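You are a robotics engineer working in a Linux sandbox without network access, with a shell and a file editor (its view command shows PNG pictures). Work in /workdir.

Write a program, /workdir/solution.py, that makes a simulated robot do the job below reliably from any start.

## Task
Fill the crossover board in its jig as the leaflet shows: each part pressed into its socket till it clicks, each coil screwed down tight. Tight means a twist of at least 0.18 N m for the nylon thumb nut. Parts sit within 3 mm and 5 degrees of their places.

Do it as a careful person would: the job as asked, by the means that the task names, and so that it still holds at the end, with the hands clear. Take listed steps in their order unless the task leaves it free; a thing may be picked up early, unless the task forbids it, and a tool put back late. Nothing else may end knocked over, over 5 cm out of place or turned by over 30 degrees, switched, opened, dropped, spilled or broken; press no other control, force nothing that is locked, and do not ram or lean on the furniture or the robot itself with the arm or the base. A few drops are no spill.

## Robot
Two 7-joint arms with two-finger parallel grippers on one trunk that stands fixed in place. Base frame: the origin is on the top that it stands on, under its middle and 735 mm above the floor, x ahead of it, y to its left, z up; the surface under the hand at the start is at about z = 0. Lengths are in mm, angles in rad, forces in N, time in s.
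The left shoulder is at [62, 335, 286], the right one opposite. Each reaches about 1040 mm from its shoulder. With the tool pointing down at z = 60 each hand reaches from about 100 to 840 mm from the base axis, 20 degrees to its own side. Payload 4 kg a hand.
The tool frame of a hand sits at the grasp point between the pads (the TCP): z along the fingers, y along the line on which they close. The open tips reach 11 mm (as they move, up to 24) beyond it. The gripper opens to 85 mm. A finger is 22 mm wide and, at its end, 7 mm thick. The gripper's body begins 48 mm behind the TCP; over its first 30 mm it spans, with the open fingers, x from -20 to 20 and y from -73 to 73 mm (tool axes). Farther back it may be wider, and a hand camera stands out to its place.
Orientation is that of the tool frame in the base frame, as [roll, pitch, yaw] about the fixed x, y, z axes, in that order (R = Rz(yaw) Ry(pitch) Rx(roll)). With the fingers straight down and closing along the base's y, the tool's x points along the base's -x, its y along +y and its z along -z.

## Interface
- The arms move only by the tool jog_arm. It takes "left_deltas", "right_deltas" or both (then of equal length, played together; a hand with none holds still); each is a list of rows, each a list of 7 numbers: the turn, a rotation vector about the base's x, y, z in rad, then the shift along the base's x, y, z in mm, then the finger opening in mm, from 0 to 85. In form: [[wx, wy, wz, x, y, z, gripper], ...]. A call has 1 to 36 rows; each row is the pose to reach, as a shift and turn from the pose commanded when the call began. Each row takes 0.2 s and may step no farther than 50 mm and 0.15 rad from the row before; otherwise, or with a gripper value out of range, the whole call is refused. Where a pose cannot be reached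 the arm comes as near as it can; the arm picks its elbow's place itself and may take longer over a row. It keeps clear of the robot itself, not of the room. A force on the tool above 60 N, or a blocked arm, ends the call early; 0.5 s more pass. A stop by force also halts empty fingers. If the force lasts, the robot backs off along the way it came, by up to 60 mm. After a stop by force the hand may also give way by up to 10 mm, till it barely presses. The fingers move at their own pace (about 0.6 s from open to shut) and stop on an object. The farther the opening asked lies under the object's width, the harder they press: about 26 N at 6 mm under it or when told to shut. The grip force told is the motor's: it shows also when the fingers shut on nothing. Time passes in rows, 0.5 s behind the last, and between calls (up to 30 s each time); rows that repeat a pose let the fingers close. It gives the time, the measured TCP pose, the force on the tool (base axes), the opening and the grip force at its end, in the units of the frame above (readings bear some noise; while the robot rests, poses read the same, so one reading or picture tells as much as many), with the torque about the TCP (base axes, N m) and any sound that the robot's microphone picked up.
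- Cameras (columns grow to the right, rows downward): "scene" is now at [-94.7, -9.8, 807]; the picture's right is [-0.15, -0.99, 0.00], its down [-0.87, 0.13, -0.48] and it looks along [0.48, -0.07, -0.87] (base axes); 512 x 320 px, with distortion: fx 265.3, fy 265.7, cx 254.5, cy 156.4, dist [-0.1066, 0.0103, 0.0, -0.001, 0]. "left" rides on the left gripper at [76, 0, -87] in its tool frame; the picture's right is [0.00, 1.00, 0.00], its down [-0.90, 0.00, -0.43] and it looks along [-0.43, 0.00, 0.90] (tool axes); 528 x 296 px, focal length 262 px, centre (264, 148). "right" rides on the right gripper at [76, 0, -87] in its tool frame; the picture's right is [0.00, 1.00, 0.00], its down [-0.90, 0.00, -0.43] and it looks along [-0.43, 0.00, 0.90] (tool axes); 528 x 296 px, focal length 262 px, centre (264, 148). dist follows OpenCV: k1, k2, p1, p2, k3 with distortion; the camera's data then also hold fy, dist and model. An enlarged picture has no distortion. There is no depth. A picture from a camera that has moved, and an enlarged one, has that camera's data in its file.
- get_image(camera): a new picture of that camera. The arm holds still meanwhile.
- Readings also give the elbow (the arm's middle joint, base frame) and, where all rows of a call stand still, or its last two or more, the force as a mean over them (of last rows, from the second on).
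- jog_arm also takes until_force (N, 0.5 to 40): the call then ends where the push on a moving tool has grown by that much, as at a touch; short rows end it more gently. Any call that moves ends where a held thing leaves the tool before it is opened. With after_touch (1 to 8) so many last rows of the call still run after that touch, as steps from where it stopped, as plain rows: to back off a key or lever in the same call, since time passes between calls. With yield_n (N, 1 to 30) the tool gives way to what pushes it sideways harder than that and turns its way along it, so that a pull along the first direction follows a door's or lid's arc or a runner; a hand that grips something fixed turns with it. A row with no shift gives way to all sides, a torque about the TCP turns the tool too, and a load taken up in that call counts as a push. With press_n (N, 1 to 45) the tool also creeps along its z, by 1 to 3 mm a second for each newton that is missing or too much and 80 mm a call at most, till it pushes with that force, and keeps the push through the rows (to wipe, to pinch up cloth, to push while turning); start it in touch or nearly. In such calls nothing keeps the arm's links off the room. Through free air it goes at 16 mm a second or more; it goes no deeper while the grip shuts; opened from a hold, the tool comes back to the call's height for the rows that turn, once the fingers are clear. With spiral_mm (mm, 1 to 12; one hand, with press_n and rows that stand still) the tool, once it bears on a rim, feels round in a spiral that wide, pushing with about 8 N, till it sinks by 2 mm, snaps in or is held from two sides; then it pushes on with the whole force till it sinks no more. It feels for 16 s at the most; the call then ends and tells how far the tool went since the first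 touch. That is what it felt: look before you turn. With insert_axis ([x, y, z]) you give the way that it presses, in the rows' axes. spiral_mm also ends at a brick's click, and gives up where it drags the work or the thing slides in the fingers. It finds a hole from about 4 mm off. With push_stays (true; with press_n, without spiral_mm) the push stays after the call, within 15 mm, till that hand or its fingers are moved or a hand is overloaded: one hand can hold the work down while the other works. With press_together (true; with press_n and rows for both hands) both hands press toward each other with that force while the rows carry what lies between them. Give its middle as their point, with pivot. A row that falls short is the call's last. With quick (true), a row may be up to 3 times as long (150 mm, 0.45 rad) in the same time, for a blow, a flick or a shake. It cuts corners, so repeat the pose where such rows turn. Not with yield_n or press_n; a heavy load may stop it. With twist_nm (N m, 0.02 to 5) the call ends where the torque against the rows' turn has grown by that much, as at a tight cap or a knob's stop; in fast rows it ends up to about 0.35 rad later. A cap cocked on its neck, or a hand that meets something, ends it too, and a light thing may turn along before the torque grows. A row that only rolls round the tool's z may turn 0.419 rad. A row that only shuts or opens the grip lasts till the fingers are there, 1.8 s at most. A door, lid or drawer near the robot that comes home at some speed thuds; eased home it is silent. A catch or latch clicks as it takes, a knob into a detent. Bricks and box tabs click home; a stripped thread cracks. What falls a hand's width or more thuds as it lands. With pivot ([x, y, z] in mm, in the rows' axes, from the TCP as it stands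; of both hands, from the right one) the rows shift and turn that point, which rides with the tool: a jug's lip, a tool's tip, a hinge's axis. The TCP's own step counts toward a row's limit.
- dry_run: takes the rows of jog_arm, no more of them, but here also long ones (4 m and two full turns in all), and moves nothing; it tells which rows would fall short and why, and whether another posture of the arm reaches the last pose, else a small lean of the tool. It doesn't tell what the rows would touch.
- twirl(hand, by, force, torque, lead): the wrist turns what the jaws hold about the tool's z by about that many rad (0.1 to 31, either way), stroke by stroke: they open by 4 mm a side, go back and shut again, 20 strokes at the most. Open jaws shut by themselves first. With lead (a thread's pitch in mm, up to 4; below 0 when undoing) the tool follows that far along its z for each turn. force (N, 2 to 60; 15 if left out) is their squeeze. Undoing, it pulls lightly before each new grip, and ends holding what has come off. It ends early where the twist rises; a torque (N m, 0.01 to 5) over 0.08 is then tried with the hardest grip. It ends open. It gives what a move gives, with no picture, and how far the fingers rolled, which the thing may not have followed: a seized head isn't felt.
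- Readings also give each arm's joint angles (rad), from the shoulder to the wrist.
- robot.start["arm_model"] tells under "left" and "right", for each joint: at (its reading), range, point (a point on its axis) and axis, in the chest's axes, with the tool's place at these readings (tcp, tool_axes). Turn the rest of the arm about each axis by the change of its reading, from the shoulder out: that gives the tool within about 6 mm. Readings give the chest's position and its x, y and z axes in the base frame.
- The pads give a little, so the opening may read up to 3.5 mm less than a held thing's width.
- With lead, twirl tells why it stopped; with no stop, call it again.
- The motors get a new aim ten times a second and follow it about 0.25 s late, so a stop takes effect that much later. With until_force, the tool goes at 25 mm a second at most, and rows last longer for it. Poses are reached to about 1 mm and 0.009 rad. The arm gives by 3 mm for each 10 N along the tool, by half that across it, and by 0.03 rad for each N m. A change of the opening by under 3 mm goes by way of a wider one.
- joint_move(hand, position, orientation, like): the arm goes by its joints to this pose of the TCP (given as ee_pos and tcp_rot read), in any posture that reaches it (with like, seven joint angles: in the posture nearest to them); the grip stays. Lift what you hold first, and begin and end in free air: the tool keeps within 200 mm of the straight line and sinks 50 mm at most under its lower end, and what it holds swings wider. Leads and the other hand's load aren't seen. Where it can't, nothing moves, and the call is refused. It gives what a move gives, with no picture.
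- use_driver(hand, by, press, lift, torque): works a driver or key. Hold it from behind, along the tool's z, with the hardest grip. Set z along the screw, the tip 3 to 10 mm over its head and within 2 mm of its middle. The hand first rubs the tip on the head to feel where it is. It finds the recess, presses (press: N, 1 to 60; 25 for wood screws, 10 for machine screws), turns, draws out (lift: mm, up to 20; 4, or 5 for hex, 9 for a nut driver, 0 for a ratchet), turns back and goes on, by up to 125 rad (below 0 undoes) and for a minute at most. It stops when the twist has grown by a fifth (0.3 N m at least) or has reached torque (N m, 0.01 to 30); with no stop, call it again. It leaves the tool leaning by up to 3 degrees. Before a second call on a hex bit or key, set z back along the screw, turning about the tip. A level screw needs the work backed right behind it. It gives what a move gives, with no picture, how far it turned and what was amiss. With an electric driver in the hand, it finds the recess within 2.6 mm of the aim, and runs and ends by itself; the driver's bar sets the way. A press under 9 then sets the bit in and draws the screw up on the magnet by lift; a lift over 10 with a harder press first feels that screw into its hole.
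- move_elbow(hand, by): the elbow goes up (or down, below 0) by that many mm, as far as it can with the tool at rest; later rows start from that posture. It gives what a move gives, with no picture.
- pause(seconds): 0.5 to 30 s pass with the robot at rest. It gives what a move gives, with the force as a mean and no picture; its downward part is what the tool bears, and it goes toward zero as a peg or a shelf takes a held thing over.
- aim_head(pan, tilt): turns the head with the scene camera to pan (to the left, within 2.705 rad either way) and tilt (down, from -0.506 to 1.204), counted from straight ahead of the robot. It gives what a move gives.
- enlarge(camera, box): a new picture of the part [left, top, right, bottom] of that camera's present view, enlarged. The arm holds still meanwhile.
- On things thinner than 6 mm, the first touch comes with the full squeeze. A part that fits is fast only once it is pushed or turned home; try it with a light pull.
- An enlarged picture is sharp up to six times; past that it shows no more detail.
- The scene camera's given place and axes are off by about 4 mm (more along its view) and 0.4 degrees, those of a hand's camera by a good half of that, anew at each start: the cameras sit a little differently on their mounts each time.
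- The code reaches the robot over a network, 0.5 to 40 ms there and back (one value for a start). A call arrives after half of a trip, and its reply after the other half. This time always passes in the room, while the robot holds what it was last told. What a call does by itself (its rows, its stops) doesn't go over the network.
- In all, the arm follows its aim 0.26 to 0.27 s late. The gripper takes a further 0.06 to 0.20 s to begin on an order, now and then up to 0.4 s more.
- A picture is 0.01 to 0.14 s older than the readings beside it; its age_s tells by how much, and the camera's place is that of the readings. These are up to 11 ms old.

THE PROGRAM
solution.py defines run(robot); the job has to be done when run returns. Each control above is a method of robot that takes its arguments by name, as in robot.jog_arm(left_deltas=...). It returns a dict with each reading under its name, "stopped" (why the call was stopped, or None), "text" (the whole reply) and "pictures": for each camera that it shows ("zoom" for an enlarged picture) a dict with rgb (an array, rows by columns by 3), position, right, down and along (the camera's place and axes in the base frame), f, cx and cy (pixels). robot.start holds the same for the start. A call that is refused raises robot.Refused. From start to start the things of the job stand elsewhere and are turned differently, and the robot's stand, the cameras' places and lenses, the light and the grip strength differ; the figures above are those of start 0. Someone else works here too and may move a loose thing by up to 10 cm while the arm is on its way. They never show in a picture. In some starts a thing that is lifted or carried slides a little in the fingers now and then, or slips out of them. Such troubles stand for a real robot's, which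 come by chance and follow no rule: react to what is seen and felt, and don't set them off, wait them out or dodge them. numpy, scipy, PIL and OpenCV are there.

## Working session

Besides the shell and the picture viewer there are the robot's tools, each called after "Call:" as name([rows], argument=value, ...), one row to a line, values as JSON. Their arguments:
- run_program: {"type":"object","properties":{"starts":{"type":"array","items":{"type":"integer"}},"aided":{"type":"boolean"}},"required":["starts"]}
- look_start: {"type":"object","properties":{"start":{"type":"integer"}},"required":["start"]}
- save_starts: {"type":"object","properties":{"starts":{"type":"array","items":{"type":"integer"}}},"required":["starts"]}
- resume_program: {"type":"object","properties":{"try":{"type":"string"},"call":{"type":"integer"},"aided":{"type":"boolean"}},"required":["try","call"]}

Start 0 reads:
time: 0.0
left_ee_pos: [541.5, 46.9, 292.5]
left_tcp_rot: [3.142, 0.0, 3.141]
left_contact_force: [0.9, -0.7, -0.1]
left_ft_torque: [0.0, -0.03, -0.03]
left_opening: 85.2
left_gripper_force: 0.0
left_joint angles: [0.353, 0.653, -0.379, 1.021, 0.227, 1.504, 2.468]
left_elbow: [299.1, 252.0, 619.6]
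right_ee_pos: [485.3, -423.0, 240.3]
right_tcp_rot: [3.142, 0.0, -3.142]
right_contact_force: [-0.6, 0.1, -1.1]
right_ft_torque: [0.0, 0.0, -0.01]
right_opening: 85.1
right_gripper_force: 0.1
right_joint angles: [0.349, 0.436, 0.826, 1.655, -0.339, 1.203, -2.588]
right_elbow: [231.5, -276.6, 668.2]
chest position: [0.1, -0.1, 285.8]
chest axes: [[1.0, 0.0, 0.0], [0.0, 1.0, 0.0], [0.0, 0.0, 1.0]]
head pan, tilt: [-0.148, 1.065]
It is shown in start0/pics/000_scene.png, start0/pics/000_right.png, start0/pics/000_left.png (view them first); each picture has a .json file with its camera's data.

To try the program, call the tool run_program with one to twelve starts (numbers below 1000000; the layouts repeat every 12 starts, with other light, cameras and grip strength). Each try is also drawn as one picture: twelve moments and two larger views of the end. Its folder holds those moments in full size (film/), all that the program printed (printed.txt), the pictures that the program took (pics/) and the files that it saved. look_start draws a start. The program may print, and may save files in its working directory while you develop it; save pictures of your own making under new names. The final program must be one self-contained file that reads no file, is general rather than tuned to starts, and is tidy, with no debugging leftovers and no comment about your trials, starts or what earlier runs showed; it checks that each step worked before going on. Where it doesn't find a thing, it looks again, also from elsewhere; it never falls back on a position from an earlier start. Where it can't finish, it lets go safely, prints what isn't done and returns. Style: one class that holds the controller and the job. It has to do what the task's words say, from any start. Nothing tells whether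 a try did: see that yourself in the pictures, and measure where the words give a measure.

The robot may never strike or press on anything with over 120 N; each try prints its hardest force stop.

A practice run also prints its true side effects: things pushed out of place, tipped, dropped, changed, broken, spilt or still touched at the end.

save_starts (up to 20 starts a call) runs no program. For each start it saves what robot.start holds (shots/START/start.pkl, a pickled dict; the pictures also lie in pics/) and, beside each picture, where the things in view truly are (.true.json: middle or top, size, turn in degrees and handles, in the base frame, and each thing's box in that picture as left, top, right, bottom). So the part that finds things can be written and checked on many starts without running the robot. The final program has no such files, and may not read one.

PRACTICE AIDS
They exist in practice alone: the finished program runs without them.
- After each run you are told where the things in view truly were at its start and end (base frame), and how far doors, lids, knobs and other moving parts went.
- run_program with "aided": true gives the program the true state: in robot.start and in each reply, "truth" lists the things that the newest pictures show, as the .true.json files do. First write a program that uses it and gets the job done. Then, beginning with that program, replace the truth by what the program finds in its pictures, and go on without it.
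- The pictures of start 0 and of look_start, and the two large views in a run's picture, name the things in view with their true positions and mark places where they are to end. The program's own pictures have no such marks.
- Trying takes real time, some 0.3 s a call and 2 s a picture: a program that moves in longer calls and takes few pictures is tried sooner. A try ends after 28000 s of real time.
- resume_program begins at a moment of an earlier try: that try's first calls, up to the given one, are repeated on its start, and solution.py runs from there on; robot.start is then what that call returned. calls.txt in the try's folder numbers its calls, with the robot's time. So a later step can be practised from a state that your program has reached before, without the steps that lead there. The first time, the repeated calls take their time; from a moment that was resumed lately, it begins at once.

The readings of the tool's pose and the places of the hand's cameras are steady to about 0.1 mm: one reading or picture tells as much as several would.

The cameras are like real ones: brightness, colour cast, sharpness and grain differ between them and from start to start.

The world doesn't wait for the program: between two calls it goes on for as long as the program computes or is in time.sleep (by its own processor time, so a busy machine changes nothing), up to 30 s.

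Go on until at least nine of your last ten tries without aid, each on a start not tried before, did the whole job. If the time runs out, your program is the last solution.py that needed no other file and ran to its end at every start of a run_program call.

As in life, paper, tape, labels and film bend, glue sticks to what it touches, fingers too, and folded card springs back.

```bash
cd /workdir; ls -laR . | head -50; cat start0/pics/*.json; nproc; free -g; python3 -c "import cv2, scipy, numpy; print(cv2.__version__, scipy.__version__, numpy.__version__)"
```

```text
.:
total 16
drwxr-xr-x  4 agent agent 4096 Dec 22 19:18 .
drwxr-xr-x 22 root  root  4096 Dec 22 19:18 ..
drwxr-xr-x  2 agent agent 4096 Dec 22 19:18 pics
drwxr-xr-x  3 agent agent 4096 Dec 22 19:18 start0

./pics:
total 8
drwxr-xr-x 2 agent agent 4096 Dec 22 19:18 .
drwxr-xr-x 4 agent agent 4096 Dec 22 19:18 ..

./start0:
total 12
drwxr-xr-x 3 agent agent 4096 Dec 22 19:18 .
drwxr-xr-x 4 agent agent 4096 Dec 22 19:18 ..
drwxr-xr-x 2 agent agent 4096 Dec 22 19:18 pics

./start0/pics:
total 684
drwxr-xr-x 2 agent agent   4096 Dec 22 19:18 .
drwxr-xr-x 3 agent agent   4096 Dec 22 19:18 ..
-rw-r--r-- 1 agent agent    189 Jan  1  1970 000_left.json
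-rw-r--r-- 1 agent agent 215841 Jan  1  1970 000_left.png
-rw-r--r-- 1 agent agent    193 Jan  1  1970 000_right.json
-rw-r--r-- 1 agent agent 199152 Jan  1  1970 000_right.png
-rw-r--r-- 1 agent agent    269 Jan  1  1970 000_scene.json
-rw-r--r-- 1 agent agent 260737 Jan  1  1970 000_scene.png
{"position": [465.8, 47.2, 378.5], "right": [0.0001, 1.0, -0.0002], "down": [0.9018, 0.0, 0.4321], "along": [0.4321, -0.0002, -0.9018], "f": 261.7, "cx": 264.0, "cy": 148.0, "age_s": 0.052}{"position": [408.9, -423.2, 327.4], "right": [0.0003, 1.0, -0.0001], "down": [0.9019, -0.0002, 0.432], "along": [0.432, -0.0003, -0.9019], "f": 261.7, "cx": 264.0, "cy": 148.0, "age_s": 0.038}{"position": [-94.7, -9.8, 807.0], "right": [-0.1476, -0.989, 0.0], "down": [-0.8653, 0.1291, -0.4844], "along": [0.4791, -0.0715, -0.8749], "f": 265.3, "cx": 254.5, "cy": 156.4, "fy": 265.7, "dist": [-0.1066, 0.0103, 0.0, -0.001, 0], "model": "radial", "age_s": 0.029}2
               total        used        free      shared  buff/cache   available
Mem:               3           0           3           0           0           3
Swap:              0           0           0
4.12.0 1.16.1 2.3.5
```

View /workdir/start0/pics/000_scene.png

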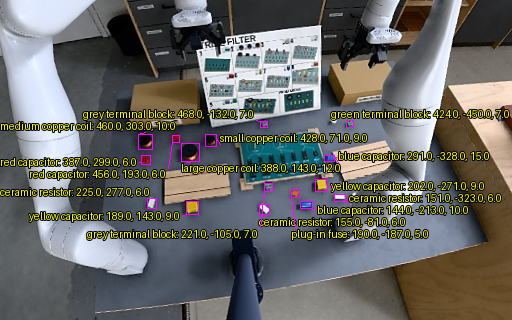

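View /workdir/start0/pics/000_right.png

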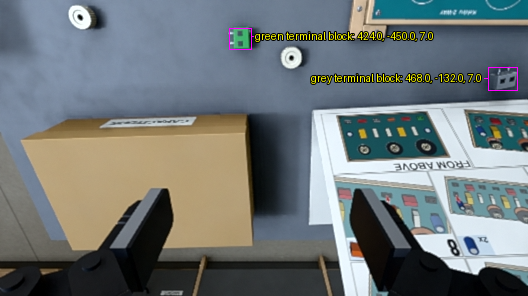

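View /workdir/start0/pics/000_left.png

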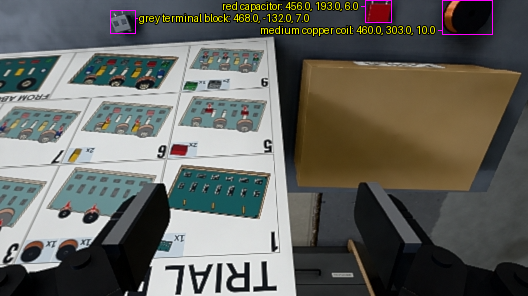

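Call:
save_starts(starts=[0,1,2,3,4,5,6,7,8,9,10,11])

```text
shots/0: start.pkl, pics/000_scene.true.json, pics/000_right.true.json, pics/000_left.true.json
shots/1: start.pkl, pics/000_scene.true.json, pics/000_right.true.json, pics/000_left.true.json
shots/2: start.pkl, pics/000_scene.true.json, pics/000_right.true.json, pics/000_left.true.json
shots/3: start.pkl, pics/000_scene.true.json, pics/000_right.true.json, pics/000_left.true.json
shots/4: start.pkl, pics/000_scene.true.json, pics/000_right.true.json, pics/000_left.true.json
shots/5: start.pkl, pics/000_scene.true.json, pics/000_right.true.json, pics/000_left.true.json
shots/6: start.pkl, pics/000_scene.true.json, pics/000_right.true.json, pics/000_left.true.json
shots/7: start.pkl, pics/000_scene.true.json, pics/000_right.true.json, pics/000_left.true.json
shots/8: start.pkl, pics/000_scene.true.json, pics/000_right.true.json, pics/000_left.true.json
shots/9: start.pkl, pics/000_scene.true.json, pics/000_right.true.json, pics/000_left.true.json
shots/10: start.pkl, pics/000_scene.true.json, pics/000_right.true.json, pics/000_left.true.json
shots/11: start.pkl, pics/000_scene.true.json, pics/000_right.true.json, pics/000_left.true.json
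```

Call:
look_start(start=1)

```text
time: 0.0
left_ee_pos: [375.8, 15.9, 257.7]
left_tcp_rot: [-3.142, 0.0, -3.141]
left_contact_force: [-0.3, -0.4, 0.5]
left_ft_torque: [0.01, -0.01, 0.0]
left_opening: 85.3
left_gripper_force: 0.0
left_joint angles: [0.464, 0.41, -0.461, 1.552, 0.188, 1.223, 2.187]
left_elbow: [209.5, 262.6, 674.7]
right_ee_pos: [429.8, -383.2, 344.7]
right_tcp_rot: [-3.141, 0.0, 3.142]
right_contact_force: [-1.0, -0.4, -0.4]
right_ft_torque: [0.04, -0.01, -0.01]
right_opening: 85.2
right_gripper_force: 0.0
right_joint angles: [0.895, 0.342, 1.436, 1.602, -0.34, 1.494, -2.581]
right_elbow: [162.5, -220.2, 678.9]
chest position: [0.1, 0.0, 285.8]
chest axes: [[1.0, 0.0, 0.0], [0.0, 1.0, 0.0], [0.0, 0.0, 1.0]]
head pan, tilt: [-0.269, 1.101]
pictures: runs/002_start1/pics/000_scene.png, runs/002_start1/pics/000_right.png, runs/002_start1/pics/000_left.png
```

```bash
cd /workdir; cat shots/0/pics/000_scene.true.json; echo; python3 -c "
import pickle
d=pickle.load(open('shots/0/start.pkl','rb'))
for k,v in d.items():
    if k=='pictures':
        for c,p in v.items(): print(c,{a:(b if a!='rgb' else b.shape) for a,b in p.items()})
    else: print(k,v)
"; ls shots/0/pics
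```

```text
{"time_s": 0.0, "things": [{"name": "large copper coil", "centre": [388.0, 143.0, 12.0], "size": [55.0, 55.0, 24.0], "yaw": 136.0, "tilt": 0, "foot_top_z": [0.0, 24.0], "box": [181, 143, 199, 161]}, {"name": "medium copper coil", "centre": [460.0, 303.0, 10.0], "size": [45.0, 45.0, 20.0], "yaw": 170.0, "tilt": 0, "foot_top_z": [0.0, 20.0], "box": [138, 134, 152, 149]}, {"name": "small copper coil", "centre": [428.0, 71.0, 9.0], "size": [35.0, 35.0, 17.0], "yaw": 0.0, "tilt": 0, "foot_top_z": [0.0, 17.0], "box": [205, 134, 216, 146]}, {"name": "blue capacitor", "centre": [144.0, -213.0, 10.0], "size": [20.0, 20.0, 40.0], "yaw": -98.0, "tilt": 90, "foot_top_z": [0.0, 20.0], "box": [300, 201, 313, 208]}, {"name": "ceramic resistor", "centre": [225.0, 277.0, 6.0], "size": [11.0, 30.0, 22.0], "yaw": 73.0, "tilt": 90, "foot_top_z": [0.0, 11.0], "box": [147, 198, 156, 208]}, {"name": "yellow capacitor", "centre": [202.0, -271.0, 9.0], "size": [18.0, 32.0, 34.0], "yaw": 84.0, "tilt": 90, "foot_top_z": [0.0, 18.0], "box": [315, 179, 327, 191]}, {"name": "ceramic resistor", "centre": [155.0, -81.0, 6.0], "size": [11.0, 30.0, 22.0], "yaw": -53.0, "tilt": 90, "foot_top_z": [0.0, 11.0], "box": [259, 204, 269, 214]}, {"name": "ceramic resistor", "centre": [151.0, -323.0, 6.0], "size": [11.0, 30.0, 22.0], "yaw": 168.0, "tilt": 90, "foot_top_z": [0.0, 11.0], "box": [334, 194, 345, 201]}, {"name": "yellow capacitor", "centre": [189.0, 143.0, 9.0], "size": [18.0, 32.0, 34.0], "yaw": 177.0, "tilt": 90, "foot_top_z": [0.0, 18.0], "box": [186, 201, 198, 214]}, {"name": "blue capacitor", "centre": [291.0, -328.0, 15.0], "size": [20.0, 20.0, 40.0], "yaw": -87.0, "tilt": 62, "foot_top_z": [-3.0, 33.0], "box": [324, 155, 334, 161]}, {"name": "green terminal block", "centre": [424.0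, -450.0, 7.0], "size": [21.0, 14.0, 23.0], "yaw": 1.0, "tilt": 90, "foot_top_z": [0.0, 14.0], "box": [346, 120, 353, 127]}, {"name": "red capacitor", "centre": [387.0, 299.0, 6.0], "size": [26.0, 11.0, 26.0], "yaw": -113.0, "tilt": 90, "foot_top_z": [0.0, 11.0], "box": [141, 155, 150, 164]}, {"name": "plug-in fuse", "centre": [190.0, -187.0, 5.0], "size": [20.0, 9.0, 22.0], "yaw": 54.0, "tilt": 90, "foot_top_z": [0.0, 9.0], "box": [291, 189, 299, 197]}, {"name": "grey terminal block", "centre": [468.0, -132.0, 7.0], "size": [21.0, 14.0, 23.0], "yaw": -78.0, "tilt": 90, "foot_top_z": [0.0, 14.0], "box": [260, 121, 267, 127]}, {"name": "red capacitor", "centre": [456.0, 193.0, 6.0], "size": [26.0, 11.0, 26.0], "yaw": 89.0, "tilt": 90, "foot_top_z": [0.0, 11.0], "box": [172, 135, 179, 142]}, {"name": "grey terminal block", "centre": [221.0, -105.0, 7.0], "size": [21.0, 14.0, 23.0], "yaw": 95.0, "tilt": 90, "foot_top_z": [0.0, 14.0], "box": [264, 183, 272, 191]}]}
stopped None
text time: 0.0
left_ee_pos: [541.5, 46.9, 292.5]
left_tcp_rot: [3.142, 0.0, 3.141]
left_contact_force: [0.9, -0.7, -0.1]
left_ft_torque: [0.0, -0.03, -0.03]
left_opening: 85.2
left_gripper_force: 0.0
left_joint angles: [0.353, 0.653, -0.379, 1.021, 0.227, 1.504, 2.468]
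left_elbow: [299.1, 252.0, 619.6]
right_ee_pos: [485.3, -423.0, 240.3]
right_tcp_rot: [3.142, 0.0, -3.142]
right_contact_force: [-0.6, 0.1, -1.1]
right_ft_torque: [0.0, 0.0, -0.01]
right_opening: 85.1
right_gripper_force: 0.1
right_joint angles: [0.349, 0.436, 0.826, 1.655, -0.339, 1.203, -2.588]
right_elbow: [231.5, -276.6, 668.2]
chest position: [0.1, -0.1, 285.8]
chest axes: [[1.0, 0.0, 0.0], [0.0, 1.0, 0.0], [0.0, 0.0, 1.0]]
head pan, tilt: [-0.148, 1.065]
time 0.0
left_ee_pos [541.5, 46.9, 292.5]
left_tcp_rot [3.142, 0.0, 3.141]
left_contact_force [0.9, -0.7, -0.1]
left_ft_torque [0.0, -0.03, -0.03]
left_opening 85.2
left_gripper_force 0.0
left_joint angles [0.353, 0.653, -0.379, 1.021, 0.227, 1.504, 2.468]
left_elbow [299.1, 252.0, 619.6]
right_ee_pos [485.3, -423.0, 240.3]
right_tcp_rot [3.142, 0.0, -3.142]
right_contact_force [-0.6, 0.1, -1.1]
right_ft_torque [0.0, 0.0, -0.01]
right_opening 85.1
right_gripper_force 0.1
right_joint angles [0.349, 0.436, 0.826, 1.655, -0.339, 1.203, -2.588]
right_elbow [231.5, -276.6, 668.2]
chest position [0.1, -0.1, 285.8]
chest axes [[1.0, 0.0, 0.0], [0.0, 1.0, 0.0], [0.0, 0.0, 1.0]]
head pan, tilt [-0.148, 1.065]
scene {'position': array([-94.7,  -9.8, 807. ]), 'right': array([-0.1476, -0.989 ,  0.    ]), 'down': array([-0.8653,  0.1291, -0.4844]), 'along': array([ 0.4791, -0.0715, -0.8749]), 'f': 265.3, 'cx': 254.5, 'cy': 156.4, 'fy': 265.7, 'dist': array([-0.1066,  0.0103,  0.    , -0.001 ,  0.    ]), 'model': 'radial', 'age_s': 0.029, 'rgb': (320, 512, 3)}
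right {'position': array([ 408.9, -423.2,  327.4]), 'right': array([ 3.e-04,  1.e+00, -1.e-04]), 'down': array([ 9.019e-01, -2.000e-04,  4.320e-01]), 'along': array([ 4.320e-01, -3.000e-04, -9.019e-01]), 'f': 261.7, 'cx': 264.0, 'cy': 148.0, 'age_s': 0.038, 'rgb': (296, 528, 3)}
left {'position': array([465.8,  47.2, 378.5]), 'right': array([ 1.e-04,  1.e+00, -2.e-04]), 'down': array([0.9018, 0.    , 0.4321]), 'along': array([ 4.321e-01, -2.000e-04, -9.018e-01]), 'f': 261.7, 'cx': 264.0, 'cy': 148.0, 'age_s': 0.052, 'rgb': (296, 528, 3)}
arm_model {'left': {'at': [0.35291, 0.6531, -0.37786, 1.02032, 0.22654, 1.50465, 2.46807], 'range': [[-3.05433, 3.05433], [-2.19911, 2.19911], [-3.05433, 3.05433], [0.03491, 2.53073], [-3.05433, 3.05433], [-2.04204, 2.04204], [-3.05433, 3.05433]], 'point': [[60.0, 330.0, -128.3], [61.9, 335.0, 0.0], [184.0, 296.8, 167.1], [300.2, 247.8, 335.6], [458.9, 113.1, 323.3], [541.5, 47.1, 316.4], [541.4, 46.9, 148.9]], 'axis': [[0.0, 0.0, -1.0], [0.3456, 0.9384, 0.0], [0.5702, -0.21, 0.7942], [0.5962, 0.7709, -0.2242], [0.78, -0.6224, -0.0659], [0.6237, 0.7816, 0.0], [0.0001, -0.0001, -1.0]], 'slides': [False, False, False, False, False, False, False], 'tcp': [541.4, 46.9, 6.9], 'tool_axes': [[-1.0, 0.0, -0.0001], [0.0, 1.0, -0.0001], [0.0001, -0.0001, -1.0]]}, 'right': {'at': [0.34959, 0.43546, 0.82572, 1.65457, -0.33894, 1.20166, -2.5878], 'range': [[-3.05433, 3.05433], [-2.19911, 2.19911], [-3.05433, 3.05433], [0.03491, 2.53073], [-3.05433, 3.05433], [-2.04204, 2.04204], [-3.05433, 3.05433]], 'point': [[60.0, -330.0, -128.3], [61.8, -335.0, 0.0], [147.4, -310.6, 190.8], [233.3, -274.7, 379.6], [401.1, -371.4, 302.4], [485.3, -423.3, 264.1], [485.3, -423.1, 96.7]], 'axis': [[0.0, 0.0, 1.0], [-0.3425, 0.9395, 0.0], [-0.3963, -0.1445, -0.9067],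 [0.394, 0.8652, -0.3101], [-0.7932, 0.4905, 0.3608], [0.5259, 0.8505, 0.0], [0.0001, 0.0, 1.0]], 'slides': [False, False, False, False, False, False, False], 'tcp': [485.3, -423.1, -45.4], 'tool_axes': [[-1.0, -0.0001, 0.0001], [-0.0001, 1.0, 0.0], [-0.0001, 0.0, -1.0]]}}
000_left.json
000_left.png
000_left.true.json
000_right.json
000_right.png
000_right.true.json
000_scene.json
000_scene.png
000_scene.true.json
```

```bash
cd /workdir; mkdir -p my; python3 -c "
import pickle,cv2,numpy as np
ims=[]
for s in range(12):
    d=pickle.load(open(f'shots/{s}/start.pkl','rb'))
    ims.append(d['pictures']['scene']['rgb'][:,:,::-1])
for k in range(3):
    a=[cv2.resize(i,None,fx=1.9,fy=1.9,interpolation=cv2.INTER_CUBIC) for i in ims[4*k:4*k+4]]
    cv2.imwrite(f'my/scenes{k}.png',np.vstack([np.hstack(a[:2]),np.hstack(a[2:])]))
"
```

```text
(no output)
```

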